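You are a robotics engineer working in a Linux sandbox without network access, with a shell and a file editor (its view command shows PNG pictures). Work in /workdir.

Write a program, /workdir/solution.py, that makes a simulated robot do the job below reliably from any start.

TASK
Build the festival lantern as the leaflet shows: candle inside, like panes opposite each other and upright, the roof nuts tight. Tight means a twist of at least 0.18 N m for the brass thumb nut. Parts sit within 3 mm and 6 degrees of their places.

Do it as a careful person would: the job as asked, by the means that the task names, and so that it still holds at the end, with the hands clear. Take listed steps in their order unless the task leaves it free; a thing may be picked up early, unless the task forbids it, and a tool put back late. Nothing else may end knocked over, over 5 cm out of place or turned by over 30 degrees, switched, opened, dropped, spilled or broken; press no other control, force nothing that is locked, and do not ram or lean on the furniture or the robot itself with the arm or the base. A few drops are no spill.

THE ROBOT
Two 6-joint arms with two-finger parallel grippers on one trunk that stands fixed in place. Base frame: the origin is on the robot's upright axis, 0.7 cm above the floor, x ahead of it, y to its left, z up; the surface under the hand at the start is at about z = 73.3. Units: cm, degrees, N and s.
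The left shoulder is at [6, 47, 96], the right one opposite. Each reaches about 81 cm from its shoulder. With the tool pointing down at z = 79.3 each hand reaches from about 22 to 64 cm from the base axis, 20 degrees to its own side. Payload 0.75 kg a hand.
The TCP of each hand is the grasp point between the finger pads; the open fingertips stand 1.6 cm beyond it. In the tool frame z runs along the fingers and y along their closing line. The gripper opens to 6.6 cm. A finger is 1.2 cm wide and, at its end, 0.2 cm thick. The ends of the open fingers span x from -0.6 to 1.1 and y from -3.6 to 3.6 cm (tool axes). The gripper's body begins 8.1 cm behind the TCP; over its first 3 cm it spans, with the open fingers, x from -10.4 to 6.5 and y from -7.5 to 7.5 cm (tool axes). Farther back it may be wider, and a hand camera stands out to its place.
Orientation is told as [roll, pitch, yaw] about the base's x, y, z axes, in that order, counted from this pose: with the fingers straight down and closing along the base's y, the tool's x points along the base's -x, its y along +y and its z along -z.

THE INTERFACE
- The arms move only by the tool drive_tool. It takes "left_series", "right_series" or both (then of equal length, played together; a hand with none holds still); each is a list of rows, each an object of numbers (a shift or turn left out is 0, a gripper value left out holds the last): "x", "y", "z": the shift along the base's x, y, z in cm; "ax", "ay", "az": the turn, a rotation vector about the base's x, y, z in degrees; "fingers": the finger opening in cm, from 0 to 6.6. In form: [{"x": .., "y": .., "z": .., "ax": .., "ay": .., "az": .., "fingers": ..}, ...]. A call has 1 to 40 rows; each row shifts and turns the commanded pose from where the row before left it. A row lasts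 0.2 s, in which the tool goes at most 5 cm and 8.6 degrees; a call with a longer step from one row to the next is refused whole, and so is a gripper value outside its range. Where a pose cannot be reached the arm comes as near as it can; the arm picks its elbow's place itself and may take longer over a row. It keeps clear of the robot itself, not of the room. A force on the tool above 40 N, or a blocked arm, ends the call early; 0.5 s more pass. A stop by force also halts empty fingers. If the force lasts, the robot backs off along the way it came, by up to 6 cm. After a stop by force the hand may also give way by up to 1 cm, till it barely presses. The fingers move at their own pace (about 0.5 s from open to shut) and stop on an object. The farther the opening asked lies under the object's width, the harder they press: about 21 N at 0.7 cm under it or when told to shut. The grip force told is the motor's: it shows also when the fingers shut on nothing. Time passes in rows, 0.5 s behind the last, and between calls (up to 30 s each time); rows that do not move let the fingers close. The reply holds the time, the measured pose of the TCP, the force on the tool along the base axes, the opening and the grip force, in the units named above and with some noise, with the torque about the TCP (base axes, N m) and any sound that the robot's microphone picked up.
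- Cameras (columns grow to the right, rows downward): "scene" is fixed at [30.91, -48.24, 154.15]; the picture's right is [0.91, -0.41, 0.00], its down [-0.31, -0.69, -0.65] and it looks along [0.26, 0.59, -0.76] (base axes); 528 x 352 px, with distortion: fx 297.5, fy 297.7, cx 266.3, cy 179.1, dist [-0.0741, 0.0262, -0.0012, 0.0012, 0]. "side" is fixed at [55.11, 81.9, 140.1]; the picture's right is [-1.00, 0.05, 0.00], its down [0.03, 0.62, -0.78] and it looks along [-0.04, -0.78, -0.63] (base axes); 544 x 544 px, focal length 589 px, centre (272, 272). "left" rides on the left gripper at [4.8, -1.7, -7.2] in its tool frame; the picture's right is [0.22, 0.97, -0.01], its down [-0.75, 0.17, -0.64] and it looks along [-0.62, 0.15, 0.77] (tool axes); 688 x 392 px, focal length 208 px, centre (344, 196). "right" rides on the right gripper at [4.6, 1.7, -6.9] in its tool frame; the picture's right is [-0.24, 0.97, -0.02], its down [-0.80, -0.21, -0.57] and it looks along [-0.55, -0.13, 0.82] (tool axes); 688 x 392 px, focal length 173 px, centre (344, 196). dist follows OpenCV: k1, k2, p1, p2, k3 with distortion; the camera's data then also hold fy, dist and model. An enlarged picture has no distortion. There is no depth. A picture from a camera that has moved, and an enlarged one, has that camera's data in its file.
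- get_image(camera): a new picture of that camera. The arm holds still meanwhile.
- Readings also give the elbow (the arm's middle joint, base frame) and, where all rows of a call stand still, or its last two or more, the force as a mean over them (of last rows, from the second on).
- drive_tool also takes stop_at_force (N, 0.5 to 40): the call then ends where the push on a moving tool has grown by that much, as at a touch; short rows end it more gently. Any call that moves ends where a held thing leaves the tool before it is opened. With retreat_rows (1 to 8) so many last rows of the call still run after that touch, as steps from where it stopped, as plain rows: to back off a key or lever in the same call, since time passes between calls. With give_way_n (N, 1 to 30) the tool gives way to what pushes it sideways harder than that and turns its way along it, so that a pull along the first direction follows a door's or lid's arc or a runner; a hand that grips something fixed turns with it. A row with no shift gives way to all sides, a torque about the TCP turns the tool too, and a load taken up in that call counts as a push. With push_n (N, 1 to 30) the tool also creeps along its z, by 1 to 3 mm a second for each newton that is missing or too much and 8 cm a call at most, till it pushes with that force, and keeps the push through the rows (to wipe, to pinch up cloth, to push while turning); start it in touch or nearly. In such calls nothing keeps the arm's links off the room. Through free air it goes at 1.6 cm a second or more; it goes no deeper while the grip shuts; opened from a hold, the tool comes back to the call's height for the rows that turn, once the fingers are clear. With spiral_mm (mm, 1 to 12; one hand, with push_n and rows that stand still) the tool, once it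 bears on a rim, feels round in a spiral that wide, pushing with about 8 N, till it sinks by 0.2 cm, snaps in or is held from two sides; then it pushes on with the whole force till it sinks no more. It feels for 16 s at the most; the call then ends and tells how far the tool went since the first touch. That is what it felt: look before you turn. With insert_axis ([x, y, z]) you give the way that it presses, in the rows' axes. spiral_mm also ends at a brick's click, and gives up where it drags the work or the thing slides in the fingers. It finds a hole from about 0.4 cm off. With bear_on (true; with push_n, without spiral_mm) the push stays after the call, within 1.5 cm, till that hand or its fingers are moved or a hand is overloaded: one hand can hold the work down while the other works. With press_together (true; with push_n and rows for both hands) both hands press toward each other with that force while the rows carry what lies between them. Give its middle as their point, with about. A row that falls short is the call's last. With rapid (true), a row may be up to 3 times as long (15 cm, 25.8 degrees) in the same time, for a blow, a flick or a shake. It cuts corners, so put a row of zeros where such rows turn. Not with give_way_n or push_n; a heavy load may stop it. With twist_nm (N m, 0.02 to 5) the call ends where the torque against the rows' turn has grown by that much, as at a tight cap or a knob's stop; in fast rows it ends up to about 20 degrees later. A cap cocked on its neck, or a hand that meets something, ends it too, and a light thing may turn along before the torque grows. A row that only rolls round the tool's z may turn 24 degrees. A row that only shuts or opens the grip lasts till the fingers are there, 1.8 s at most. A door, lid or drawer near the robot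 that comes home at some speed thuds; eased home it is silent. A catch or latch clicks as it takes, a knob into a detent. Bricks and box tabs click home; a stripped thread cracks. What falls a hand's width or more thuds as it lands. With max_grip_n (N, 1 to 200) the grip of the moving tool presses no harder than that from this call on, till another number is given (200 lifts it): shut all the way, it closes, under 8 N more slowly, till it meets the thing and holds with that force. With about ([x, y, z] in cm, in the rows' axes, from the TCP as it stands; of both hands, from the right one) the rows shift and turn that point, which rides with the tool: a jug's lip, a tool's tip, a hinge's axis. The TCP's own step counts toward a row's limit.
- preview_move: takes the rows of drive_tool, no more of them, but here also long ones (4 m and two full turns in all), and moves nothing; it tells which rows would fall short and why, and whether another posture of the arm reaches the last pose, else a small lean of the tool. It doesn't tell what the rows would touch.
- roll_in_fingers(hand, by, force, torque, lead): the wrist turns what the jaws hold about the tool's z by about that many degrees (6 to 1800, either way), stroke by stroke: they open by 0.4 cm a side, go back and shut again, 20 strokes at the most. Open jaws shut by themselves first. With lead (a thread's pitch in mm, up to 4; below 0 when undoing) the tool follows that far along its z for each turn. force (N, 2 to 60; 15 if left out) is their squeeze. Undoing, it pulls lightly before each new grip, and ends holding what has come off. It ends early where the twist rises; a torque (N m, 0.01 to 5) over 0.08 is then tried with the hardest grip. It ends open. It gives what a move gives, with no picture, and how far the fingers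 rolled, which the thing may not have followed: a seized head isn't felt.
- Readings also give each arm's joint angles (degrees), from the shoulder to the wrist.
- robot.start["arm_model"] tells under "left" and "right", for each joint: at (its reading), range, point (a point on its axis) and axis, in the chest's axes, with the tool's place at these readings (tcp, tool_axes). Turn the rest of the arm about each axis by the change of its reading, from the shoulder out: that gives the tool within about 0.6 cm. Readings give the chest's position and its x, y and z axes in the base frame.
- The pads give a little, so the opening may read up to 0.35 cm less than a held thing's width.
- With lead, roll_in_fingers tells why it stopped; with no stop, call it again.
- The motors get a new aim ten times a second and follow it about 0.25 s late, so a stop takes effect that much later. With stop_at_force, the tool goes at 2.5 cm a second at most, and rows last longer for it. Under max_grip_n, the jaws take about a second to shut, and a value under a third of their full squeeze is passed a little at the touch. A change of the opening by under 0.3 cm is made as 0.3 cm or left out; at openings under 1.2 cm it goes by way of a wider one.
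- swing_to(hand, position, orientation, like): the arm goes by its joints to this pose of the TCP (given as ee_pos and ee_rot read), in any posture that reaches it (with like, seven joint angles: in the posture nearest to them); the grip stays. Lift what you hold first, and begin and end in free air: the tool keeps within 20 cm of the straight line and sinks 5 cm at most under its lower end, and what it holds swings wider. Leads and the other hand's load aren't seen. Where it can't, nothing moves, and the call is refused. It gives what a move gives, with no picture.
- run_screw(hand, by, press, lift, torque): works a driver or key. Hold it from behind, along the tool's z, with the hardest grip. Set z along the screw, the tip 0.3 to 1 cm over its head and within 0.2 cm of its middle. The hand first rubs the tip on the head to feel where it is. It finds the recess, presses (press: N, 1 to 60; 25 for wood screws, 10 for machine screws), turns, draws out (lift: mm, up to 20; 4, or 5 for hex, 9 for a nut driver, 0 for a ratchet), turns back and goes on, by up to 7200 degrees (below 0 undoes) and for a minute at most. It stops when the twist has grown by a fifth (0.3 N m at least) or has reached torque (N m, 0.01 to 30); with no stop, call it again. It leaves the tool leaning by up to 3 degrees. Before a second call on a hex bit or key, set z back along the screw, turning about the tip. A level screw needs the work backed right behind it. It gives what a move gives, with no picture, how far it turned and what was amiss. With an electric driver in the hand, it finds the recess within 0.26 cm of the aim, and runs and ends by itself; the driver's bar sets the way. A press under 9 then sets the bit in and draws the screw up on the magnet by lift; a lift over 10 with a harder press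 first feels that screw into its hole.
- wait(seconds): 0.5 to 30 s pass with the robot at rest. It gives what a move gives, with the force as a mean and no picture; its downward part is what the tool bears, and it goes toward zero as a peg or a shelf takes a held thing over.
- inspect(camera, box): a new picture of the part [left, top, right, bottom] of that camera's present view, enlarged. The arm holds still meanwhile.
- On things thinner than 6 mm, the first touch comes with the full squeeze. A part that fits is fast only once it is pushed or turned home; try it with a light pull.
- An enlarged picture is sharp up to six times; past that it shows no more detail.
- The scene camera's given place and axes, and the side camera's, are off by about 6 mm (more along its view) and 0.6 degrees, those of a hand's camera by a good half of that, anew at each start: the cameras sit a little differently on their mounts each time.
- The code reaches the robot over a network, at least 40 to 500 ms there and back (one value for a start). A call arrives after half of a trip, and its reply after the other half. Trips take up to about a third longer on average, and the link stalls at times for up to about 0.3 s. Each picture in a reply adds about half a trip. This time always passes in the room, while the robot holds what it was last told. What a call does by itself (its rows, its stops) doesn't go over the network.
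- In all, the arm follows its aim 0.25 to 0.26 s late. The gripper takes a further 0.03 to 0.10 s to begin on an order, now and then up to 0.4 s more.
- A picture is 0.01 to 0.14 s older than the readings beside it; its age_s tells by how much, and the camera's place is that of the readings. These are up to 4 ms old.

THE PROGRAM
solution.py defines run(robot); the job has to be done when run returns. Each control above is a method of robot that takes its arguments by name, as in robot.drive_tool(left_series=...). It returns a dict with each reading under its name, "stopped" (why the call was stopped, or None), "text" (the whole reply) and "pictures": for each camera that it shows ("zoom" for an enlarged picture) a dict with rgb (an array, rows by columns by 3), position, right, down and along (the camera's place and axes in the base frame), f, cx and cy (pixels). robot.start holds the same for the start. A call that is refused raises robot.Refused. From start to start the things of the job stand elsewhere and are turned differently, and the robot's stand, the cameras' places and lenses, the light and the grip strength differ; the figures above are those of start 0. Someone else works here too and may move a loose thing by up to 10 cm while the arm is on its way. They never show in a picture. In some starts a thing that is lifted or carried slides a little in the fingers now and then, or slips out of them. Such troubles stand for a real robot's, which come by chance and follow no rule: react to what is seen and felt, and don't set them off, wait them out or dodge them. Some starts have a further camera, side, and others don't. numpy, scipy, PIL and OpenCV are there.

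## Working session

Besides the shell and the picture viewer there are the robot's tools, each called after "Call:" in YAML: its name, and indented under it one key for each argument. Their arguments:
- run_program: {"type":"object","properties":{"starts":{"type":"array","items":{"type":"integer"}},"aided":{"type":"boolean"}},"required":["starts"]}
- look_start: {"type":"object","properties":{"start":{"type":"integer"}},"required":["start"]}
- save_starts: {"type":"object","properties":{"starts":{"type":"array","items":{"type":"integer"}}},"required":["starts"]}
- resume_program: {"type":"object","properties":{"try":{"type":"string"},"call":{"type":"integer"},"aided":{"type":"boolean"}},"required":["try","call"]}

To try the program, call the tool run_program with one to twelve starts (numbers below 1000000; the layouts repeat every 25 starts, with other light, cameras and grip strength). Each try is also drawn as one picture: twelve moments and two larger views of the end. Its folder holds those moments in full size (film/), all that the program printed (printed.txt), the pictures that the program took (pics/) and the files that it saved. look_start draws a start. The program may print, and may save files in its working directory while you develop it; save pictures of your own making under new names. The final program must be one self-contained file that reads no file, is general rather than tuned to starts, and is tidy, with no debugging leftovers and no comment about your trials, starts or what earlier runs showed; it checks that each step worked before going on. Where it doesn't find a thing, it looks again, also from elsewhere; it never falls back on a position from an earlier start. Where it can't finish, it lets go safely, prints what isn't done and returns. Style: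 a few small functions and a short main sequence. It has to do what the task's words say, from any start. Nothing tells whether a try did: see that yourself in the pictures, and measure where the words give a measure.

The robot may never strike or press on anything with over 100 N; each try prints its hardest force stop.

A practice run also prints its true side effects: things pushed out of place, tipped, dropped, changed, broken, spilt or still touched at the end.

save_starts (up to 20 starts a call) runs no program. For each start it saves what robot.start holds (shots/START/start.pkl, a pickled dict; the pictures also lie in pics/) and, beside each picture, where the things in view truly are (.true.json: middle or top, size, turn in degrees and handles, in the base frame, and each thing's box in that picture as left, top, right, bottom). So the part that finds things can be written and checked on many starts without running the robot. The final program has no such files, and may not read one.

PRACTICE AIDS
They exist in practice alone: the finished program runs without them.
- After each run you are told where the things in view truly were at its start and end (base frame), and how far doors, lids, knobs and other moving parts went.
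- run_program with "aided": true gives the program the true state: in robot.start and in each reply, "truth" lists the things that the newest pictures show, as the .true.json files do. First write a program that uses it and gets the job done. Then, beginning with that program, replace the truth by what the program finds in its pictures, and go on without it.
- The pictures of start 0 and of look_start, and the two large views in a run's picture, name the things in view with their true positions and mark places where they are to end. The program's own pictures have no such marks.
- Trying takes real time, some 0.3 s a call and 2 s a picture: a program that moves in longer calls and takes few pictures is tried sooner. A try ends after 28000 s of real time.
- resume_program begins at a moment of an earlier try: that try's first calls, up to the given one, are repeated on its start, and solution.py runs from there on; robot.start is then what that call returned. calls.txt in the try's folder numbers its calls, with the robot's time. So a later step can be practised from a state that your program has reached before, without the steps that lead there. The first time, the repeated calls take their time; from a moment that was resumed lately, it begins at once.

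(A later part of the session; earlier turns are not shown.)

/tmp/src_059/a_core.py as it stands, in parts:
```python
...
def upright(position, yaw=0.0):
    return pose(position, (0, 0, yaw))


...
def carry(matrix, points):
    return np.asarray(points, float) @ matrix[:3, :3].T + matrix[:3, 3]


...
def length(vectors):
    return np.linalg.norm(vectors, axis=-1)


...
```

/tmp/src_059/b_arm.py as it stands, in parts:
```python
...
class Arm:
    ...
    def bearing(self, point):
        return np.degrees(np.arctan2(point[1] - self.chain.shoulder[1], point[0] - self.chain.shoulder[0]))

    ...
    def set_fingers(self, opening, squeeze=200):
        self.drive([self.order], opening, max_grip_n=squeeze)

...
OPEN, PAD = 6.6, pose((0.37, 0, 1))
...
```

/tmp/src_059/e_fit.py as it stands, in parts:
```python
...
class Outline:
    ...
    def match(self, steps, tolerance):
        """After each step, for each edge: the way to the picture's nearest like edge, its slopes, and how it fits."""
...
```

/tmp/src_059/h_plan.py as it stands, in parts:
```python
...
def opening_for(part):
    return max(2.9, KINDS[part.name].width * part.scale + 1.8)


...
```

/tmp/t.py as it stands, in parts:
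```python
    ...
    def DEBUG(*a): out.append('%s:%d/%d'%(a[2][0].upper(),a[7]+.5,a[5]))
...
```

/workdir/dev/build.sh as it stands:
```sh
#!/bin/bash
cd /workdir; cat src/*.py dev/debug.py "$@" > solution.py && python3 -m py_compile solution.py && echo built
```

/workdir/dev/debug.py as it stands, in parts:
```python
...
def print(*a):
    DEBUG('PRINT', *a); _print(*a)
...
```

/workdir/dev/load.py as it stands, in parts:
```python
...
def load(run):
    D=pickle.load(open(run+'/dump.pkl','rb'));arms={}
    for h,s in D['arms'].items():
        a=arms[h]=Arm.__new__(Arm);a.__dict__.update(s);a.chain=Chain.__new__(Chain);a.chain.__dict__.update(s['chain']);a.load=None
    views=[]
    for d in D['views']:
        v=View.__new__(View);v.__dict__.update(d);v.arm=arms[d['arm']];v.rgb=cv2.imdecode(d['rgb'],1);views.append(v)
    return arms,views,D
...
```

View /workdir/runs/059_start78/film.png

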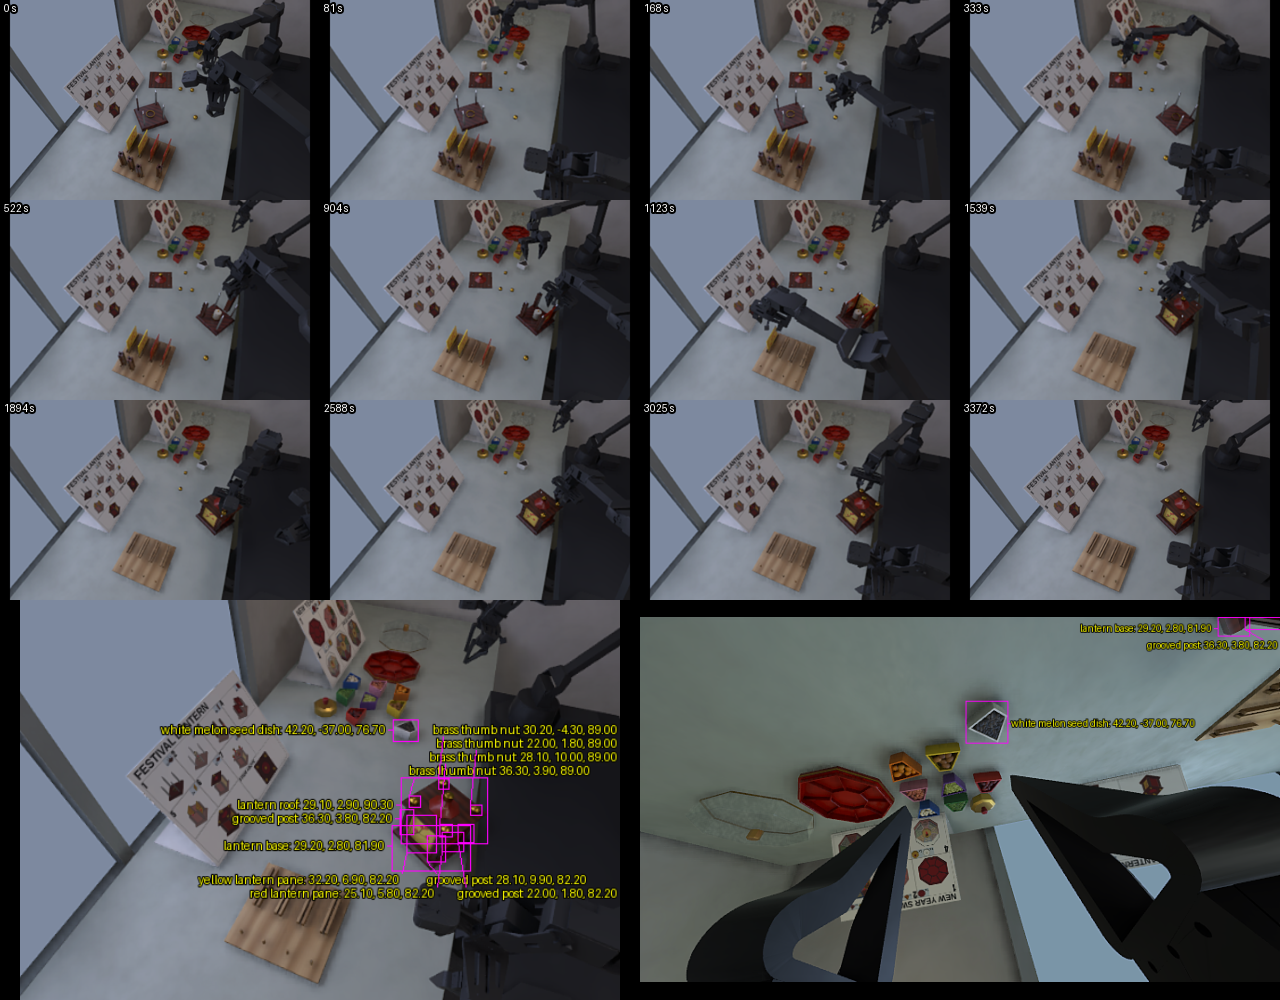

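```bash
cd /workdir && cat > /tmp/tw2.py <<'EOF'
import glob,re,sys,numpy as np
for r in sys.argv[1:]:
    T=open(f'/workdir/runs/{r}/debug.txt').read();tw=[];free=[]
    print(r)
    for l in T.split('\n'):
        m=re.match(r'\s+[.!] t\S+ (\w) n(\d+).*lag\[(.*?)\] gap (\S+) (\d+)N.* T(\S+)',l)
        if l.startswith('== step') and 'nut' in l: print(' nut')
        if m:
            last=m
            if m[2]=='4' and 2<float(m[4])<2.7 and int(m[5])>15: tw.append((float(m[6]),float(m[3].split()[-1])))
            else: tw=[]
        if l.startswith('   stroke') and tw:
            t=np.array(tw)
            if t[:,0].max()>0.12:
                i=max(0,np.argmax(t[:,0]>0.1)-1);print('   ',last[1],len(t),' '.join('%d'%(x*100+.5) for x in t[i:,0]),' | lag',' '.join('%.1f'%x for x in t[i:,1]))
            else: free+=list(t[:,0])
    if free: print('  free %.3f sd %.3f'%(np.mean(free),np.std(free)))
EOF
python3 /tmp/tw2.py 059_start91 059_start95 059_start90 059_start78 059_start88 | cut -c1-200
```

```text
059_start91
 nut
    l 13 4 20 15 20 20 17 13  | lag 0.7 1.3 1.3 1.4 1.5 1.3 1.3
    l 8 8 15 19 27 25 25 25 21  | lag 1.1 1.3 1.6 1.6 1.8 1.8 1.9 1.9
    l 8 16 13 6 12 16 19 24 28  | lag 1.2 1.0 0.4 0.8 1.4 1.6 2.1 1.9
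 nut
    l 14 5 11 12 13 18 15 11  | lag -0.0 0.7 0.9 1.0 0.8 0.8 0.4
    l 5 17 17 14 13 4  | lag 1.3 1.5 0.7 1.0 0.3
    l 2 23 17  | lag 1.5 1.1
    l 4 23 18 19 14  | lag 1.4 1.2 1.2 0.6
    l 4 18 23 21 8  | lag 1.6 1.7 1.4 0.7
    l 6 17 15 14 17 14 7  | lag 1.6 1.4 0.9 1.1 1.1 1.0
    l 4 20 20 18 13  | lag 1.8 1.6 1.8 0.7
    l 3 20 19 14  | lag 1.6 1.3 1.4
    l 4 24 23 20 13  | lag 1.5 1.6 1.5 0.8
 nut
    l 14 5 17 17 19 19 21 17 15  | lag 0.4 0.6 0.8 1.0 0.7 1.1 0.9 0.8
    l 6 10 14 19 20 29  | lag 0.6 0.7 1.4 1.7 1.5
    l 7 7 12 18 27 30  | lag 0.6 1.0 1.5 1.4 1.5
 nut
    r 12 6 20 27 26 32  | lag 1.0 2.1 2.4 2.6 2.7
    r 1 28  | lag 2.2
059_start95
 nut
    r 15 5 15 19 19 24 27 25 20  | lag 0.7 1.0 1.3 1.3 1.6 1.8 1.5 1.5
    r 1 29  | lag 2.4
 nut
    l 12 9 26 23 20  | lag 0.9 1.5 1.5 1.3
    l 2 26 29  | lag 2.1 2.3
 nut
    l 15 8 17 20 19 15 15 16 2  | lag 1.1 1.7 2.1 2.0 1.4 1.4 1.6 0.7
    l 7 10 13 10 18 25 28  | lag 0.7 0.6 0.8 1.3 1.6 1.6
    l 4 19 18 16 12  | lag 1.5 1.8 1.3 1.4
    l 2 20 13  | lag 1.8 1.3
    l 8 15 13 13 9 5 17 22 31  | lag 1.4 1.2 1.2 1.4 1.1 1.4 2.1 2.5
    l 3 22 18 16  | lag 1.9 1.9 1.7
    l 5 17 17 13 12 5  | lag 1.3 1.3 1.4 1.0 0.4
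    l 3 20 19 14  | lag 1.7 1.6 1.1
    l 2 18 11  | lag 2.0 1.4
    l 5 19 14 22 19 11  | lag 1.4 1.4 1.5 1.3 1.0
 nut
    l 15 3 17 13 24 26 24 26 17  | lag 0.4 1.0 1.2 2.1 1.7 1.6 2.0 1.6
    l 3 23 20 16  | lag 2.2 2.3 1.7
    l 4 19 18 18 11  | lag 1.7 1.6 1.6 1.3
    l 5 22 20 20 20 13  | lag 2.0 2.0 2.0 2.1 1.6
    l 4 18 23 24 15  | lag 2.1 1.8 1.9 1.7
059_start90
 nut
    r 17 10 19 20 13  | lag 1.1 1.2 1.5 1.2
    r 1 30  | lag 1.8
    r 1 31  | lag 1.6
 nut
    r 16 8 25 17  | lag 0.7 2.0 1.7
    r 2 25 28  | lag 1.8 2.1
 nut
    l 21 5 12 16 23 26 23 24 25 26  | lag 0.5 1.1 1.2 1.7 1.5 1.6 1.6 1.9 1.8
    l 3 21 16 11  | lag 1.4 1.5 0.9
    l 3 20 15 13  | lag 1.2 1.2 1.0
    l 3 19 19 12  | lag 1.5 1.6 0.7
    l 2 24 18  | lag 1.5 1.5
    l 3 18 15 11  | lag 1.4 1.4 1.0
    l 3 24 19 18  | lag 1.9 1.5 1.3
 nut
    l 20 10 13 17 21 25 34  | lag 0.8 1.0 1.2 1.6 1.9 2.4
    l 1 33  | lag 2.3
  free 0.033 sd 0.025
059_start78
 nut
    l 16 7 12 15 18 12  | lag 0.8 1.0 1.0 1.5 1.6
    l 8 11 12 13 7 8 4 21 14  | lag 0.8 1.4 1.1 1.2 0.6 0.6 1.7 1.1
    l 2 21 14  | lag 1.5 1.4
    l 4 20 18 16 13  | lag 1.4 1.6 1.4 1.2
    l 10 12 15 16 11 13 4 15 17 12 17  | lag 1.1 1.5 1.3 1.1 0.9 0.8 1.5 1.6 1.2 1.0
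    l 4 19 24 25 17  | lag 1.5 1.6 1.9 1.5
    l 3 21 24 15  | lag 1.4 1.9 1.4
 nut
    l 20 4 17 16 21 17 20 17 15  | lag 0.5 1.3 1.2 1.5 1.4 1.3 1.2 1.5
    l 4 12 22 23 15  | lag 1.0 1.7 1.6 1.2
    l 9 16 14 14 15 16 14 9 17 18  | lag 1.1 0.9 0.9 1.0 1.1 1.0 0.6 1.6 1.3
    l 4 20 22 19 13  | lag 1.4 2.0 1.7 1.4
    l 5 16 21 20 17 9  | lag 1.4 1.6 1.8 1.3 1.0
 nut
    l 20 4 20 18 19 17 18 21 15  | lag 0.8 1.1 1.5 1.6 1.1 1.5 1.2 1.2
    l 3 13 25 11  | lag 1.1 1.8 1.4
    l 4 15 23 20 17  | lag 1.2 1.8 2.0 1.5
    l 5 18 17 21 16 13  | lag 1.4 1.6 1.5 1.4 1.3
 nut
    r 16 8 21 14  | lag 0.1 1.0 0.6
    r 5 7 12 24 28  | lag 0.9 1.3 1.8 2.0
    r 7 10 13 19 22 20 14  | lag 0.9 1.2 1.2 1.7 1.9 1.0
    r 5 8 11 17 28  | lag 1.0 1.3 1.7 1.8
  free 0.031 sd 0.024
059_start88
 nut
    l 21 8 15 18 22 24 25 22 23 21  | lag 1.2 1.3 1.7 1.4 1.9 2.1 1.9 1.9 1.8
    l 6 9 16 19 23 16  | lag 1.1 1.4 1.5 1.4 1.6
    l 8 6 14 19 23 21 18 18 13  | lag 0.8 1.4 1.5 1.6 1.6 1.5 1.9 1.3
    l 8 10 19 21 16 16 12  | lag 1.4 1.5 1.5 1.8 1.6 1.3
 nut
    l 23 10 15 16 14 13 13 9 15 21 22  | lag 0.9 1.0 1.1 0.8 0.7 1.4 0.6 1.0 1.7 1.7
    l 10 6 13 18 21 23 23 14  | lag 0.8 1.1 1.6 1.8 1.8 2.1 1.5
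    l 10 12 12 6 7 3 3 24 21 20 11  | lag 1.2 1.3 0.9 1.2 0.6 0.4 1.8 1.9 2.0 1.3
    l 4 17 13 14 10  | lag 1.3 1.2 1.3 0.9
    l 4 17 13 13 9  | lag 1.5 1.3 1.6 1.2
    l 2 17 11  | lag 1.6 1.0
    l 2 20 7  | lag 1.8 1.2
    l 8 16 9 12 7 8 6 24 14  | lag 1.3 1.1 1.2 0.6 0.6 0.5 1.9 1.3
 nut
    l 16 3 11 4 19 18 12  | lag 0.2 0.6 0.5 1.2 1.4 1.0
    l 12 4 11 14 22 19 23 22 23 18 14  | lag 0.9 1.3 1.3 1.7 2.1 1.9 2.0 1.7 1.7 1.2
    l 9 8 13 18 25 19  | lag 1.0 1.4 1.5 1.6 1.7
    l 10 5 11 4 5 5 18 17 13 12  | lag 0.7 0.8 0.4 0.7 0.9 1.9 1.6 1.4 1.1
    l 9 15 14 15 7 3 8 20 16 12  | lag 1.2 1.0 0.7 0.8 0.4 0.8 1.4 1.2 0.9
    l 13 7 14 6 3 2 9 15 16 14 13 5 21 29  | lag 1.0 1.1 1.1 0.6 0.7 1.2 1.2 1.6 1.6 1.3 1.1 1.8 1.8
    l 8 9 14 7 5 1 7 25 12  | lag 1.0 1.1 1.0 0.9 0.6 0.7 1.8 1.5
 nut
    r 21 5 16 18 15 21 23 19 16  | lag 1.0 1.2 1.7 1.2 1.9 1.8 1.5 1.7
    r 9 9 14 19 26 20  | lag 1.0 1.2 1.5 2.0 2.0
    r 12 11 12 4 2 8 13 17 22 22 20 18 12  | lag 1.0 0.8 0.7 0.2 0.8 1.1 1.5 1.4 1.7 1.3 1.4 1.1
    r 12 10 12 5 5 12 17 22 24 24 20 16  | lag 1.3 1.3 0.6 0.8 1.1 1.7 1.9 2.2 1.9 1.9 1.4
```

```bash
cd /workdir && cat > /tmp/tw3.py <<'EOF'
import glob,re,sys,numpy as np
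for f in sorted(glob.glob('/workdir/runs/059_*/debug.txt')+glob.glob('/workdir/runs/048_start45/debug.txt')):
    T=open(f).read();tw=[];G=[]
    for l in T.split('\n'):
        m=re.match(r'\s+[.!] t\S+ (\w) n(\d+).*lag\[(.*?)\] gap (\S+) (\d+)N.* T(\S+)',l)
        if m:
            last=m
            if m[2]=='4' and 2<float(m[4])<2.7 and int(m[5])>15: tw.append((float(m[6]),float(m[3].split()[-1])))
            else: tw=[]
        if l.startswith('   stroke') and len(tw)>2: G.append(np.array(tw))
    D=np.concatenate([g-g.mean(0) for g in G]);k=(D[:,0]@D[:,1])/(D[:,1]@D[:,1])
    A=np.concatenate(G)
    print(f.split('/')[3],'slope %.3f resid %.3f'%(k,np.std(D[:,0]-k*D[:,1])*np.sqrt(len(D)/(len(D)-len(G)))),'all',np.polyfit(A[:,1],A[:,0],1).round(3))
EOF
python3 /tmp/tw3.py; python3 /tmp/tw2.py 048_start45 048_start38 | cut -c1-260; awk '/== step 12/,/== step 13/' runs/059_start91/debug.txt | grep -B1 -E "twist" | grep " t[0-9]" | cut -c1-150 | sed -n 1,30p
```

```text
048_start45 slope 0.156 resid 0.030 all [ 0.148 -0.029]
059_start70 slope 0.143 resid 0.029 all [ 0.14  -0.028]
059_start78 slope 0.087 resid 0.033 all [ 0.109 -0.008]
059_start84 slope 0.148 resid 0.028 all [ 0.14  -0.025]
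059_start85 slope 0.120 resid 0.041 all [0.117 0.007]
059_start88 slope 0.141 resid 0.028 all [ 0.131 -0.031]
059_start90 slope 0.083 resid 0.038 all [ 0.093 -0.005]
059_start91 slope 0.137 resid 0.037 all [0.123 0.005]
059_start92 slope 0.083 resid 0.038 all [ 0.093 -0.017]
059_start93 slope 0.100 resid 0.029 all [ 0.132 -0.041]
059_start94 slope 0.117 resid 0.033 all [ 0.108 -0.007]
059_start95 slope 0.143 resid 0.032 all [ 0.119 -0.009]
059_start99 slope 0.091 resid 0.032 all [ 0.112 -0.008]
048_start45
 nut
 nut
    r 20 5 12 11 13 16 13 17 13 6 21 24 27 29  | lag 0.7 1.2 1.3 1.4 1.4 1.2 1.1 1.5 0.9 1.8 1.7 2.0 2.3
    r 9 22 17 17 15 13 7 19 26 19  | lag 1.8 1.6 1.6 1.4 0.8 1.0 1.6 2.2 1.3
 nut
    l 13 4 23 24 33  | lag 0.9 1.5 1.6 1.8
 nut
    l 6 7 14 24 28  | lag 1.0 1.1 1.9 1.8
    l 33 17 13 4 8 6 -1 20 17 16 13 13 10 7 20 22 18 14 9 10 16 22 21 23 21 15 13 14 13 8 23 24 20 13  | lag 1.1 1.1 0.5 1.0 0.6 0.1 1.4 1.6 1.4 0.9 1.1 1.2 1.0 1.8 1.9 1.6 1.1 0.8 0.9 1.4 1.8 1.6 1.4 1.4 1.7 1.1 1.1 0.8 0.8 1.8 1.8 1.3 1.2
 nut
    l 18 6 11 14 12 15 18 23 22 27 24 30  | lag 0.9 1.1 1.2 1.1 1.4 1.6 1.7 1.7 2.1 2.0 2.0
    l 7 2 12 17 26 20  | lag 0.1 0.9 1.1 1.5 1.4
 nut
    l 19 5 18 15 13 9 21 21 24 27 18  | lag 0.7 1.2 0.9 0.9 0.7 1.3 1.4 1.7 1.5 1.4
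    l 20 9 11 8 5 17 21 21 22 15 19 14 15 8 24 24 26 25 21 21 8  | lag 0.5 0.7 0.4 0.6 1.0 1.5 1.3 1.2 1.1 1.2 0.9 0.8 0.7 1.4 1.9 1.4 1.3 1.0 1.3 0.5
048_start38
 nut
    l 29 5 16 15 20 20 19 16 7 24 22 23 23 24 26 25 19  | lag 0.8 1.5 1.5 1.7 1.9 1.9 1.6 1.2 1.9 2.2 2.3 2.3 2.4 2.3 2.5 2.1
    l 4 8 16 22 28  | lag 0.6 1.4 1.9 2.2
 nut
    l 1 30  | lag 2.6
    l 3 18 26 28  | lag 1.4 1.8 2.2
 nut
    l 20 8 13 19 22 26 26 23 27 34  | lag 0.7 1.5 1.2 1.3 1.6 2.0 1.8 1.9 2.7
    l 5 27 26 26 26 12  | lag 1.7 2.1 1.6 1.5 0.5
 nut
    r 18 0 15 14 22 27 26 17  | lag 0.0 0.5 1.0 1.6 1.7 1.9 1.4
    r 8 20 17 14 7 9 12 18 28  | lag 1.6 1.4 1.4 0.9 0.9 1.4 1.5 2.0
    . t2271.2 l n4 [28.71 11.65 90.22] lag[ 0.09  0.66 -0.53  0.45 -0.12  0.69] gap 2.31 23N F[-3.9, 5.4, -0.9] T0.11  
    . t2272.9 l n4 [28.72 11.65 90.21] lag[ 0.18  1.12 -0.75  0.49 -0.14  0.93] gap 2.31 24N F[-3.6, 4.5, 2.0] T0.12  
    . t2274.6 l n4 [28.72 11.64 90.21] lag[ 0.16  1.13 -0.77  0.58 -0.08  0.97] gap 2.31 24N F[-3.8, 3.9, 1.8] T0.13  
    . t2276.2 l n4 [28.73 11.63 90.22] lag[ 0.1   1.08 -0.68  0.7  -0.21  0.77] gap 2.31 24N F[-5.0, 6.4, 2.3] T0.18  
    . t2277.9 l n4 [28.71 11.61 90.22] lag[ 0.06  1.09 -0.7   0.78 -0.27  0.84] gap 2.31 24N F[-4.5, 5.0, 1.6] T0.15  
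    . t2279.6 l n4 [28.7  11.59 90.23] lag[ 0.05  1.1  -0.69  0.88 -0.3   0.38] gap 2.31 24N F[-5.1, 6.4, 2.6] T0.11  
    . t2289.6 l n4 [28.65 11.72 90.2 ] lag[-0.08  0.9  -0.43  0.21 -0.01  1.31] gap 2.31 24N F[-2.0, 3.7, 0.1] T0.17  
    . t2291.3 l n4 [28.64 11.7  90.18] lag[-0.04  0.82 -0.35  0.27 -0.09  1.52] gap 2.31 24N F[-2.8, 3.8, -0.4] T0.17  
    . t2293.0 l n4 [28.65 11.67 90.18] lag[-0.01  0.8  -0.29  0.34  0.01  0.69] gap 2.31 24N F[-2.6, 2.8, -0.9] T0.14  
    . t2294.6 l n4 [28.65 11.69 90.18] lag[ 0.06  0.78 -0.29  0.18 -0.11  1.03] gap 2.30 24N F[-3.2, 3.3, -1.6] T0.13  
    . t2304.3 l n4 [28.67 11.65 90.34] lag[-0.05  0.96 -0.08  0.25 -0.11  1.52] gap 2.31 24N F[-1.5, 2.9, 1.7] T0.23  
    . t2306.0 l n4 [28.68 11.63 90.33] lag[-0.02  0.94  0.38  0.26 -0.21  1.13] gap 2.31 24N F[-0.2, -1.3, 5.0] T0.17  
    . t2313.6 l n4 [28.67 11.65 90.23] lag[ 0.02  0.8   0.19  0.1  -0.1   1.44] gap 2.31 24N F[-0.9, 1.3, 1.3] T0.23  
    . t2315.2 l n4 [28.67 11.65 90.23] lag[ 0.1   0.8   0.2   0.04 -0.07  1.25] gap 2.31 24N F[-0.5, 0.5, 3.1] T0.18  
    . t2316.9 l n4 [28.68 11.69 90.22] lag[ 0.03  0.84 -0.04  0.21 -0.11  1.2 ] gap 2.31 24N F[-2.8, 2.4, 2.5] T0.19  
    . t2318.6 l n4 [28.68 11.65 90.22] lag[ 0.02  0.84 -0.04  0.2  -0.09  0.61] gap 2.31 24N F[0.0, 1.6, 2.8] T0.14  
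    . t2326.4 l n4 [28.65 11.67 90.24] lag[ 0.04  0.45  0.44  0.07 -0.3   1.58] gap 2.31 24N F[0.6, -2.4, 7.2] T0.18  
    . t2328.1 l n4 [28.69 11.66 90.24] lag[ 0.07  0.72  0.39  0.04 -0.3   1.68] gap 2.31 24N F[-1.5, 1.4, 3.6] T0.23  
    . t2329.7 l n4 [28.69 11.67 90.24] lag[-0.01  0.67  0.4   0.24 -0.26  1.4 ] gap 2.31 24N F[-2.3, 1.4, 1.9] T0.21  
    . t2339.2 l n4 [28.67 11.68 90.2 ] lag[ 0.1   0.48  0.37 -0.11 -0.23  1.65] gap 2.30 25N F[-0.1, 1.1, 5.9] T0.17  
    . t2340.9 l n4 [28.66 11.65 90.21] lag[ 0.11  0.69  0.15 -0.01 -0.05  1.37] gap 2.31 24N F[-0.3, -0.1, 6.1] T0.15  
    . t2342.6 l n4 [28.67 11.6  90.21] lag[ 0.11  0.83 -0.18  0.2   0.19  0.87] gap 2.31 24N F[-1.0, 1.1, 2.8] T0.14  
    . t2344.2 l n4 [28.66 11.62 90.21] lag[ 0.16  0.81 -0.13  0.18  0.09  1.07] gap 2.31 24N F[-1.3, 2.5, 0.3] T0.17  
    . t2345.9 l n4 [28.66 11.6  90.21] lag[ 0.22  0.81 -0.01  0.16  0.08  1.11] gap 2.30 24N F[-1.9, 2.4, 0.8] T0.14  
    . t2355.6 l n4 [28.65 11.62 90.15] lag[ 0.17  0.13  0.19 -0.04  0.09  1.79] gap 2.30 24N F[0.2, -2.4, 0.2] T0.20  
    . t2357.3 l n4 [28.66 11.63 90.15] lag[0.12 0.31 0.09 0.11 0.12 1.6 ] gap 2.31 24N F[-0.9, 1.3, -0.8] T0.20  
    . t2358.9 l n4 [28.66 11.63 90.15] lag[ 0.14  0.47 -0.05  0.14  0.09  1.77] gap 2.31 24N F[-2.2, 2.5, -0.5] T0.18  
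    . t2360.6 l n4 [28.67 11.64 90.15] lag[ 0.1   0.42 -0.02  0.25  0.08  0.65] gap 2.31 24N F[-1.8, 1.3, -0.7] T0.13  
    . t2368.2 l n4 [28.66 11.6  90.3 ] lag[ 0.06  0.58  0.52  0.25 -0.25  1.57] gap 2.30 24N F[-0.4, -1.3, 9.3] T0.20  
    . t2369.9 l n4 [28.66 11.57 90.29] lag[ 0.13  0.88  0.38  0.19 -0.    1.26] gap 2.31 24N F[-0.4, -1.5, 4.9] T0.19  
```

```bash
cd /workdir && cp solution.py /tmp/solution_059.py && cat > solution.py <<'EOF'
import numpy as np
def run(robot):
    for name, call in [('1 row', lambda: robot.drive_tool(left_series=[{"x": 0}])),
                       ('move+0', lambda: robot.drive_tool(left_series=[{"az": 0.02}, {"az": -0.02}])),
                       ('move+2', lambda: robot.drive_tool(left_series=[{"az": 0.02}, {"az": -0.02}] + [{"x": 0}] * 2)),
                       ('move+4', lambda: robot.drive_tool(left_series=[{"az": 0.02}, {"az": -0.02}] + [{"x": 0}] * 4)),
                       ('move+10', lambda: robot.drive_tool(left_series=[{"az": 0.02}, {"az": -0.02}] + [{"x": 0}] * 10)),
                       ('wait .5', lambda: robot.wait(seconds=0.5)), ('wait 2', lambda: robot.wait(seconds=2))]:
        R = [call() for _ in range(20)]
        print(name, 'torque sd', np.std([r['left_wrist_torque'] for r in R], 0).round(4), 'force sd', np.std([r['left_ft_force'] for r in R], 0).round(2),
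              'rot sd', np.std([r['left_ee_rot'] for r in R], 0).round(3), 'dt', R[-1]['time'] - R[-2]['time'])
    print(R[-1]['text'])
EOF
```

```text
(no output)
```

Call:
resume_program:
  try: "059_start78"
  call: 2

```text
start 78: the program ran to its end; ended at 250 s after 140 calls; force stops 0; side effects: none; picture: runs/060_start78/film.png
truly, at the start (base frame, cm): lantern base middle [62.3, 12.4, 81.9], turned -50.0 degrees; grooved post middle [48.2, 40.6, 81.1], turned -100.0 degrees; grooved post middle [55.7, 43.0, 81.1], turned -82.0 degrees; grooved post middle [60.2, 41.2, 81.1], turned -176.0 degrees; grooved post middle [64.4, 40.5, 81.1], turned -75.0 degrees; red lantern pane middle [47.8, 31.7, 81.1], turned -94.0 degrees; yellow lantern pane middle [58.9, 30.9, 81.1], turned -94.0 degrees; red lantern pane middle [53.3, 31.3, 81.1], turned -94.0 degrees; yellow lantern pane middle [64.4, 30.5, 81.1], turned -94.0 degrees; battery candle middle [67.1, -27.3, 78.3], turned 102.0 degrees; lantern roof middle [65.9, -16.1, 77.7], turned -73.0 degrees; brass thumb nut middle [39.4, 5.6, 75.7], turned 49.0 degrees; brass thumb nut middle [45.1, -13.4, 75.7], turned 113.0 degrees; brass thumb nut middle [52.0, -12.1, 75.7], turned 71.0 degrees; brass thumb nut middle [52.3, -27.2, 75.7], turned 131.0 degrees; white melon seed dish middle [42.2, -37.0, 76.7], turned -41.0 degrees
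truly, at the end (base frame, cm): lantern base middle [62.3, 12.4, 81.9], turned -50.0 degrees; grooved post middle [48.2, 40.6, 81.1], turned -100.0 degrees; grooved post middle [55.7, 43.0, 81.1], turned -82.0 degrees; grooved post middle [60.2, 41.2, 81.1], turned -176.0 degrees; grooved post middle [64.4, 40.5, 81.1], turned -75.0 degrees; red lantern pane middle [47.8, 31.7, 81.1], turned -94.0 degrees; yellow lantern pane middle [58.9, 30.9, 81.1], turned -94.0 degrees; red lantern pane middle [53.3, 31.3, 81.1], turned -94.0 degrees; yellow lantern pane middle [64.4, 30.5, 81.1], turned -94.0 degrees; battery candle middle [67.1, -27.3, 78.3], turned 102.0 degrees; lantern roof middle [65.9, -16.1, 77.7], turned -73.0 degrees; brass thumb nut middle [39.4, 5.6, 75.7], turned 49.0 degrees; brass thumb nut middle [45.1, -13.4, 75.7], turned 113.0 degrees; brass thumb nut middle [52.0, -12.1, 75.7], turned 71.0 degrees; brass thumb nut middle [52.3, -27.2, 75.7], turned 131.0 degrees; white melon seed dish middle [42.2, -37.0, 76.7], turned -41.0 degrees
1 row torque sd [0.0227 0.0164 0.0176] force sd [0.45 0.62 0.47] rot sd [0. 0. 0.] dt 0.8999999999999986
move+0 torque sd [0.0373 0.0473 0.0181] force sd [1.3  1.27 0.98] rot sd [0.046 0.036 0.   ] dt 1.1000000000000014
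move+2 torque sd [0.0422 0.0519 0.0162] force sd [0.93 0.65 0.7 ] rot sd [0.03 0.   0.  ] dt 1.5
move+4 torque sd [0.0414 0.0502 0.0202] force sd [0.91 0.93 0.78] rot sd [0.   0.04 0.  ] dt 1.9000000000000057
move+10 torque sd [0.025  0.0354 0.0167] force sd [1.03 0.99 1.08] rot sd [0.036 0.074 0.   ] dt 3.0999999999999943
wait .5 torque sd [0.0182 0.02   0.0135] force sd [0.44 0.46 0.34] rot sd [0. 0. 0.] dt 1.200000000000017
wait 2 torque sd [0.0248 0.0232 0.0196] force sd [0.81 0.47 0.45] rot sd [0. 0. 0.] dt 2.6999999999999886
time: 250.2
left_ee_pos: [35.52, 21.93, 106.43]
left_ee_rot: [0.5, 0.8, -0.1]
left_ft_force: [-1.4, 1.5, -0.5]
left_mean force: [-1.06, 1.04, -1.12]
left_wrist_torque: [0.04, 0.04, 0.01]
left_finger_gap: 6.61
left_finger_force: 0.1
left_joint angles: [40.3, 6.0, 0.0, 81.7, 0.1, 93.2, 40.1]
left_elbow: [12.91, 41.1, 125.2]
right_ee_pos: [40.09, -10.84, 96.55]
right_ee_rot: [-0.4, 0.7, 0.3]
right_ft_force: [1.3, 0.5, 0.0]
right_mean force: [0.87, 0.86, 0.56]
right_wrist_torque: [0.03, -0.01, 0.0]
right_finger_gap: 6.61
right_finger_force: 0.1
right_joint angles: [46.6, 29.8, 0.0, 65.0, 0.3, 86.0, 46.2]
right_elbow: [19.8, -32.4, 119.1]
chest position: [0.01, 0.0, 95.97]
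chest axes: [[1.0, 0.0, 0.0], [0.0, 1.0, 0.0], [0.0, 0.0, 1.0]]
```

```bash
cd /workdir && cp /tmp/solution_059.py solution.py; for s in 90 91 95 78 88 94; do echo "-- $s"; awk '/== step.* nut/{n=1} n' runs/059_start$s/debug.txt | grep -E "== step|measure base|stroke" | awk '/stroke/{k++;s=1;next} /measure base/&&s{print k, $0; s=0;k=0}' | cut -c1-120; done; grep -h -i -E "mass|weigh" -r /workdir/dev/*.md /workdir/*.md 2>/dev/null | head
```

```text
-- 90
4   measure base 0.53 [ 0.32 -0.16  0.01 -0.04  0.22  0.13] [26.46  0.21 73.21]
3   measure base 0.58 [ 0.31 -0.04 -0.02 -0.09  0.01 -2.51] [26.28 -0.11 73.21]
8   measure base 0.52 [ 0.03  0.04  0.07 -0.16 -0.11 -0.69] [26.3  -0.18 73.27]
3   measure base 0.53 [-0.08 -0.08  0.   -0.27 -0.    0.59] [26.28 -0.05 73.24]
-- 91
3   measure base 0.59 [-0.12 -0.21  0.02 -0.32 -0.02 -2.05] [29.9   3.88 74.49]
9   measure base 0.58 [ 0.19  0.17  0.03 -0.31 -0.02  0.46] [29.82  4.13 74.51]
3   measure base 0.58 [-0.03 -0.12  0.02 -0.34  0.   -0.05] [29.84  4.04 74.51]
2   measure base 0.54 [-0.28 -0.02 -0.01 -0.26 -0.04 -2.26] [29.62  3.82 74.47]
-- 95
2   measure base 0.53 [ 0.11 -0.06  0.05 -0.02 -0.29 -0.29] [29.14  4.17 72.96]
2   measure base 0.47 [ 0.03  0.23 -0.04  0.03 -0.11 -1.64] [29.37  4.22 72.87]
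10   measure base 0.49 [-0.09  0.13  0.05  0.02 -0.22 -0.92] [29.43  4.23 72.92]
5   measure base 0.40 [-0.04 -0.08  0.04 -0.   -0.08 -0.79] [29.34  4.17 72.95]
-- 78
9   measure base 0.45 [-0.08 -0.3   0.1   0.32 -0.01 -3.2 ] [29.32  3.81 75.06]
7   measure base 0.46 [-0.09  0.12  0.05  0.26  0.19  0.65] [29.25  3.85 75.01]
6   measure base 0.44 [-0.29  0.17 -0.03  0.41 -0.07  0.25] [29.02  3.78 74.94]
6   measure base 0.56 [-0.19 -0.04 -0.01  0.13 -0.13 -0.79] [29.03  3.58 74.93]
-- 88
4   measure base 0.65 [ 0.04  0.12  0.02 -0.16  0.15 -0.59] [30.36  3.74 73.65]
8   measure base 0.67 [ 0.25  0.19  0.04 -0.16  0.15 -0.08] [30.26  4.04 73.65]
7   measure base 0.64 [ 0.04 -0.01 -0.01 -0.15  0.08 -0.72] [30.26  4.08 73.62]
4   measure base 0.62 [-0.03 -0.1  -0.    0.07  0.15 -0.82] [30.28  4.   73.62]
-- 94
3   measure base 0.67 [ 0.16  0.03 -0.03  0.29  0.2  -0.69] [30.22  4.18 73.25]
3   measure base 0.64 [ 0.17  0.17 -0.02  0.24  0.16  0.68] [30.2   4.38 73.29]
3   measure base 0.64 [-0.17 -0.04  0.02  0.27  0.15  0.26] [30.13  4.15 73.29]
3   measure base 0.53 [-0.05 -0.2  -0.01  0.05  0.12 -1.27] [30.29  3.93 73.3 ]
```

```bash
cd /workdir && f=$(ls shots/3/pics/*scene*.true.json); python3 -c "
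import json;d=json.load(open('$f'));print(type(d), list(d)[:5] if isinstance(d,dict) else len(d));L=d if isinstance(d,list) else d.get('things',d)
print([x for x in L if 'nut' in str(x)][:1])"; grep -l truth exp/* dev/*.py | head; cat exp/cock.py | head -30; grep "== step" runs/059_start78/debug.txt | tail -5; grep -h "truth" -r exp/*.py | head -5
```

```text
<class 'dict'> ['time_s', 'things']
[{'name': 'brass thumb nut', 'centre': [39.4, 5.6, 75.7], 'size': [2.3, 2.3, 1.7], 'yaw': 49.0, 'tilt': 0, 'foot_top_z': [74.9, 76.6], 'box': [318, 214, 327, 223]}]
exp/e3.py
exp/e4.py
exp/twist.py
dev/dims.py
dev/find0.py
dev/load.py
dev/ortho.py
dev/tfind.py
dev/tplan.py
dev/tru.py

_fs=finds_stud;_n=[0]
def finds_stud(arm, goal):
    _n[0]+=1
    if _n[0]>2: return _fs(arm,goal)
    DEBUG("  stud end", sink(arm, goal @ pose([(0,-0.25, 0),(0.3,0,0)][_n[0]-1]), 0.8))
    return True
== step 9 roof t 1205.20 real 1507
== step 10 nut t 1304.60 real 1611
== step 11 nut t 1837.80 real 2775
== step 12 nut t 2355.70 real 3591
== step 13 nut t 2854.10 real 4404
    arms=L,R=Arm(robot,'left'),Arm(robot,'right');T=robot.start['truth'];precal(arms)
    arms=L,R=Arm(robot,'left'),Arm(robot,'right');T=robot.start['truth'];precal(arms)
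        r = robot.get_image(camera='left'); T = r['truth']; T = T['things'] if isinstance(T, dict) and 'things' in T else T
        DEBUG('   truth', [(t['name'][-4:], t['centre'], t['yaw']) for t in T if t['name'] in ('lantern roof', 'brass thumb nut') and t['centre'][2] > 80])
```

```bash
cd /workdir && cat exp/twist.py; grep -l "   truth" runs/*/debug.txt; for f in $(grep -l "   truth" runs/*/debug.txt); do grep -E "   truth|twist|EXP|stroke" $f | cut -c1-170 | tail -40; done
```

```text
def experiment(robot, b):
    arm = b.arms[0]; arm.note(robot.start); arm.renew_order()
    middle = np.array([38.13, 8.12, 88.37 + .94 - .45])
    def tru():
        r = robot.get_image(camera='left'); T = r['truth']; T = T['things'] if isinstance(T, dict) and 'things' in T else T
        T = [t for v in T.values() for t in (v['things'] if isinstance(v, dict) else v)] if isinstance(T, dict) else T
        DEBUG('   truth', [(t['name'][-4:], t['centre'], t['yaw']) for t in T if t['name'] in ('lantern roof', 'brass thumb nut') and t['centre'][2] > 80])
    def heading(): return wrapped(yaw_of(arm.tool @ FINGERS_DOWN) - arm.bearing(middle))
    def slow(h0, h1, per, **o):
        hs = np.arange(h0, h1, -per if h1 < h0 else per)[1:]
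        orders = [arm.posture(hand_pose(middle, arm.bearing(middle) + h) @ inverse(PAD)) + arm.sag for h in hs]
        try: arm.drive(orders, **o); return False
        except Failure as e: return True
    note = arm.renew_order
    def ren():
        DEBUG('   stop at', heading(), arm.twist); arm.note(robot.drive_tool(left_series=[dict(fingers=4.2)])); note()
    arm.renew_order = ren
    turn_hand(arm, middle, 160, 160)
    arm.set_fingers(0, max_grip_n=60); DEBUG('force', arm.reply['left_finger_force']); arm.set_fingers(0, max_grip_n=200); slow(160, 14, 3); tru()
    def steps(h0, n, d):
        for k in range(n):
            h = h0 - d * (k + 1)
            arm.drive([arm.posture(hand_pose(middle, arm.bearing(middle) + h) @ inverse(PAD)) + arm.sag])
            DEBUG('h', h, 'is', heading(), 'T', arm.reply['left_wrist_torque'], 'F', arm.reply['left_ft_force'], (arm.tool @ PAD)[:3, 3] - middle, arm.gap)
            if k % 3 == 2: tru()
    steps(14, 21, 2.)
    arm.set_fingers(4.2); tru()
    turn_hand(arm, middle + (0, 0, .4), heading(), 20); turn_hand(arm, middle, 20, 20)
    r = robot.roll_in_fingers(hand='left', by=40, force=60, torque=0.3); DEBUG([l for l in r['text'].split('\n') if not l.startswith(('right', 'chest'))]); tru()
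runs/040_start0/debug.txt
runs/041_start0/debug.txt
   truth [('roof', [31.0, 6.1, 89.8], -27.0), (' nut', [38.3, 8.4, 88.4], -171.0)]
   truth [('roof', [31.0, 6.1, 89.8], -27.0), (' nut', [38.3, 8.4, 88.4], 27.0)]
twist 0.12 from 20.07
   truth [('roof', [31.0, 6.1, 89.8], -27.0), (' nut', [38.3, 8.4, 88.4], 23.0)]
twist 0.15 from 20.07
   truth [('roof', [31.0, 6.1, 89.8], -27.0), (' nut', [38.3, 8.4, 88.4], 21.0)]
twist 0.18 from 20.17
   truth [('roof', [31.0, 6.0, 89.8], -27.0), (' nut', [38.3, 8.4, 88.4], 21.0)]
twist 0.21 from 20.17
   truth [('roof', [31.0, 6.0, 89.8], -27.0), (' nut', [38.4, 8.3, 88.4], 20.0)]
   truth [('roof', [31.0, 6.1, 89.8], -27.0), (' nut', [38.3, 8.5, 88.4], 44.0)]
   truth [('roof', [31.0, 6.1, 89.8], -27.0), (' nut', [38.3, 8.5, 88.4], 36.0)]
   truth [('roof', [31.0, 6.1, 89.8], -27.0), (' nut', [38.3, 8.4, 88.4], 30.0)]
   truth [('roof', [31.1, 6.1, 89.8], -27.0), (' nut', [38.4, 8.4, 88.4], 25.0)]
   truth [('roof', [31.1, 6.1, 89.8], -27.0), (' nut', [38.4, 8.4, 88.4], 19.0)]
   truth [('roof', [31.1, 6.1, 89.8], -27.0), (' nut', [38.4, 8.4, 88.4], 15.0)]
   truth [('roof', [31.1, 6.1, 89.8], -27.0), (' nut', [38.4, 8.4, 88.4], 15.0)]
   truth [('roof', [31.1, 6.1, 89.8], -27.0), (' nut', [38.4, 8.4, 88.4], 15.0)]
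   truth [('roof', [31.1, 6.1, 89.8], -27.0), (' nut', [38.4, 8.4, 88.4], 15.0)]
['time: 1716.2', 'left_ee_pos: [38.41, 7.8, 89.35]', 'left_ee_rot: [0.5, -0.8, -79.2]', 'left_ft_force: [4.7, -5.6, 0.2]', 'left_mean force: [3.84, -5.33, -0.45]', 'left_
   truth [('roof', [31.1, 6.1, 89.8], -28.0), (' nut', [38.4, 8.3, 88.4], 15.0)]
```

```bash
cd /workdir && grep -E "^h |   truth|force" runs/041_start0/debug.txt | cut -c1-130 | head -40; grep -E "stop at|^twist" runs/040_start0/debug.txt | cut -c1-100
```

```text
force 20.70
   truth [('roof', [31.0, 6.1, 89.8], -27.0), (' nut', [38.3, 8.5, 88.4], 44.0)]
h 12.00 is 12.57 T [0.26, 0.06, 0.02] F [-0.5, -0.2, -0.3] [-0.02  0.24 -0.28] 2.34
h 10.00 is 10.46 T [0.05, -0.22, 0.04] F [-3.6, 4.4, -1.5] [-0.02  0.24 -0.28] 2.34
h 8.00 is 8.46 T [0.23, -0.01, 0.08] F [-1.8, 0.8, 0.2] [-0.01  0.24 -0.28] 2.34
   truth [('roof', [31.0, 6.1, 89.8], -27.0), (' nut', [38.3, 8.5, 88.4], 36.0)]
h 6.00 is 6.66 T [0.05, -0.26, 0.06] F [-3.1, 3.8, -0.2] [-0.01  0.24 -0.28] 2.34
h 4.00 is 4.86 T [0.15, 0.15, 0.07] F [-2.0, 3.2, -3.6] [-0.02  0.23 -0.31] 2.34
h 2.00 is 2.86 T [-0.16, -0.07, 0.1] F [-2.9, 2.7, -2.4] [ 0.01  0.21 -0.31] 2.34
   truth [('roof', [31.0, 6.1, 89.8], -27.0), (' nut', [38.3, 8.4, 88.4], 30.0)]
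h 0.00 is 1.06 T [0.07, 0.14, 0.16] F [-2.2, 2.2, -6.0] [ 0.    0.2  -0.31] 2.34
h -2.00 is -0.84 T [0.11, 0.2, 0.18] F [0.1, 0.4, 5.3] [ 0.04  0.14 -0.32] 2.34
h -4.00 is -2.54 T [-0.07, -0.03, 0.15] F [-1.8, 3.0, -2.2] [ 0.03  0.16 -0.31] 2.34
   truth [('roof', [31.1, 6.1, 89.8], -27.0), (' nut', [38.4, 8.4, 88.4], 25.0)]
h -6.00 is -4.64 T [-0.06, -0.12, 0.17] F [-2.3, 2.6, -3.2] [ 0.03  0.15 -0.31] 2.34
h -8.00 is -6.34 T [0.2, -0.14, 0.23] F [-0.6, 0.2, -2.3] [ 0.03  0.16 -0.31] 2.34
h -10.00 is -8.14 T [-0.07, -0.16, 0.25] F [-2.9, 2.6, -2.6] [ 0.03  0.16 -0.31] 2.34
   truth [('roof', [31.1, 6.1, 89.8], -27.0), (' nut', [38.4, 8.4, 88.4], 19.0)]
h -12.00 is -9.84 T [-0.13, -0.08, 0.32] F [-1.6, 1.9, -4.9] [ 0.03  0.16 -0.32] 2.34
h -14.00 is -11.53 T [0.07, 0.1, 0.32] F [-1.7, -0.4, -1.7] [ 0.05  0.14 -0.32] 2.34
h -16.00 is -13.84 T [-0.06, -0.06, 0.31] F [-2.0, 3.3, -1.9] [ 0.06  0.15 -0.32] 2.34
   truth [('roof', [31.1, 6.1, 89.8], -27.0), (' nut', [38.4, 8.4, 88.4], 15.0)]
h -18.00 is -16.04 T [-0.08, -0.06, 0.27] F [-3.6, 2.8, -4.3] [ 0.04  0.18 -0.31] 2.37
h -20.00 is -18.44 T [-0.04, -0.1, 0.18] F [-1.4, 1.5, -2.5] [ 0.07  0.14 -0.31] 2.39
h -22.00 is -20.34 T [-0.09, -0.05, 0.2] F [-3.1, 2.6, -0.8] [ 0.06  0.16 -0.31] 2.39
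   truth [('roof', [31.1, 6.1, 89.8], -27.0), (' nut', [38.4, 8.4, 88.4], 15.0)]
h -24.00 is -22.73 T [0.06, 0.07, 0.17] F [1.1, -1.8, 4.2] [ 0.1   0.12 -0.31] 2.39
h -26.00 is -24.94 T [0.14, -0.06, 0.15] F [2.3, -3.4, -0.3] [ 0.11  0.08 -0.31] 2.39
h -28.00 is -26.74 T [-0.04, -0.01, 0.13] F [0.7, -0.4, -1.0] [ 0.11  0.07 -0.31] 2.39
   truth [('roof', [31.1, 6.1, 89.8], -27.0), (' nut', [38.4, 8.4, 88.4], 15.0)]
   truth [('roof', [31.1, 6.1, 89.8], -27.0), (' nut', [38.4, 8.4, 88.4], 15.0)]
['time: 1716.2', 'left_ee_pos: [38.41, 7.8, 89.35]', 'left_ee_rot: [0.5, -0.8, -79.2]', 'left_ft_force: [4.7, -5.6, 0.2]', 'left_m
   truth [('roof', [31.1, 6.1, 89.8], -28.0), (' nut', [38.4, 8.3, 88.4], 15.0)]
   stop at -0.63 -0.07
twist 0.12 from 20.07
   stop at -0.83 -0.14
twist 0.15 from 20.07
   stop at 18.77 -0.11
twist 0.18 from 20.17
   stop at 18.26 -0.10
twist 0.21 from 20.17
```

```bash
cd /workdir && cat > exp/tight.py <<'EOF'

def _yaw(arm, middle):
    r = arm.robot.get_image(camera=arm.side); T = r['truth']; T = T['things'] if isinstance(T, dict) and 'things' in T else T
    T = [t for v in T.values() for t in (v['things'] if isinstance(v, dict) else v)] if isinstance(T, dict) else T
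    N = [t for t in T if 'nut' in t['name'] and length(np.array(t['centre']) - middle) < 3]
    R = [t for t in T if t['name'] == 'lantern base'] or [t for t in T if t['name'] == 'lantern roof']
    return (N[0]['yaw'], R[0]['yaw']) if N and R else None
_th = turn_hand
_M = {}
def turn_hand(arm, middle, end, **how):
    _th(arm, middle, end, **how); _M['m'] = middle
    if how.get('pace') == 4 and 'on' not in _M:
        t = arm.twist
        DEBUG('EXP h %.1f T %.2f gap %.2f' % (end, t, arm.gap), _yaw(arm, middle) if t > 0.075 else '', (arm.tool @ PAD)[:3, 3] - middle)
_lg = let_go
def let_go(arm, part):
    if 'm' in _M and 'on' not in _M:
        _M['on'] = 1; m0 = _M['m'].copy()
        DEBUG('EXP accepted', _yaw(arm, m0))
        for name, h, dx, dz in VARIANTS:
            arm.set_fingers(opening_for(part))
            m = m0 + (0, 0, dz) + carry(upright((0, 0, 0), arm.bearing(m0) + h - 18), (dx, 0, 0))
            _th(arm, m + (0, 0, 0.4), h, pace=1.5); _th(arm, m, h); arm.set_fingers(0)
            T, G, P = [], [], (arm.tool @ PAD)[:3, 3] - m0
            try:
                if name == 'fast': _th(arm, m, h - 50, pace=1.5, free=False)
                else:
                    for k in range(1, 15):
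                        _th(arm, m, h - 2.5 * k, pace=4, free=False); T.append(int(arm.twist * 100 + .5)); G.append(int(arm.gap * 100 + .5) % 100)
            except Failure as e: DEBUG('EXP lost')
            DEBUG('EXP var', name, h, dx, dz, T, G, P, (arm.tool @ PAD)[:3, 3] - m0, _yaw(arm, m0))
    _lg(arm, part)
VARIANTS = [('same', 160, 0, 0), ('h60', 60, 0, 0), ('h-40', -40, 0, 0), ('h-110', -110, 0, 0), ('low', 160, 0, -0.3), ('high', 160, 0, 0.3), ('x+', 160, 0.25, 0), ('x-', 160, -0.25, 0), ('fast', 20, 0, 0)]
EOF
grep "== step" runs/059_start91/debug.txt | tail -4; EXP=exp/tight.py python3 dev/resume.py 059_start78 10 1
```

```text
== step 11 nut t 1553.60 real 1805
== step 12 nut t 1950.80 real 2535
== step 13 nut t 2400.90 real 3159
== step 14 nut t 2785.20 real 3713
built
try 059_start78 call 659
```

Call:
resume_program:
  try: "059_start78"
  call: 659
  aided: true

```text
start 78: the program ran to its end; ended at 2083 s after 419 calls; force stops 0; side effects: none; picture: runs/061_start78/film.png
truly, at the start (base frame, cm): lantern base middle [62.3, 12.4, 81.9], turned -50.0 degrees; grooved post middle [48.2, 40.6, 81.1], turned -100.0 degrees; grooved post middle [55.7, 43.0, 81.1], turned -82.0 degrees; grooved post middle [60.2, 41.2, 81.1], turned -176.0 degrees; grooved post middle [64.4, 40.5, 81.1], turned -75.0 degrees; red lantern pane middle [47.8, 31.7, 81.1], turned -94.0 degrees; yellow lantern pane middle [58.9, 30.9, 81.1], turned -94.0 degrees; red lantern pane middle [53.3, 31.3, 81.1], turned -94.0 degrees; yellow lantern pane middle [64.4, 30.5, 81.1], turned -94.0 degrees; battery candle middle [67.1, -27.3, 78.3], turned 102.0 degrees; lantern roof middle [65.9, -16.1, 77.7], turned -73.0 degrees; brass thumb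 nut middle [39.4, 5.6, 75.7], turned 49.0 degrees; brass thumb nut middle [45.1, -13.4, 75.7], turned 113.0 degrees; brass thumb nut middle [52.0, -12.1, 75.7], turned 71.0 degrees; brass thumb nut middle [52.3, -27.2, 75.7], turned 131.0 degrees; white melon seed dish middle [42.2, -37.0, 76.7], turned -41.0 degrees
truly, at the end (base frame, cm): lantern base middle [29.6, 4.0, 81.9], turned -33.0 degrees; grooved post middle [36.7, 5.5, 82.2], turned -123.0 degrees; grooved post middle [28.1, 11.0, 82.2], turned -123.0 degrees; grooved post middle [22.6, 2.5, 82.2], turned 147.0 degrees; grooved post middle [31.2, -3.0, 82.2], turned -33.0 degrees; red lantern pane middle [33.9, 1.2, 82.2], turned -123.0 degrees; yellow lantern pane middle [27.0, -0.3, 82.2], turned -33.0 degrees; red lantern pane middle [25.3, 6.7, 82.2], turned -123.0 degrees; yellow lantern pane middle [32.4, 8.2, 82.2], turned -33.0 degrees; battery candle middle [29.6, 4.0, 80.3], turned 141.0 degrees; lantern roof middle [29.7, 4.0, 90.3], turned -33.0 degrees; brass thumb nut middle [36.7, 5.5, 89.0], turned 35.0 degrees; brass thumb nut middle [45.1, -13.4, 75.7], turned 113.0 degrees; brass thumb nut middle [52.0, -12.1, 75.7], turned 71.0 degrees; brass thumb nut middle [52.3, -27.2, 75.7], turned 131.0 degrees; white melon seed dish middle [42.2, -37.0, 76.7], turned -41.0 degrees
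```

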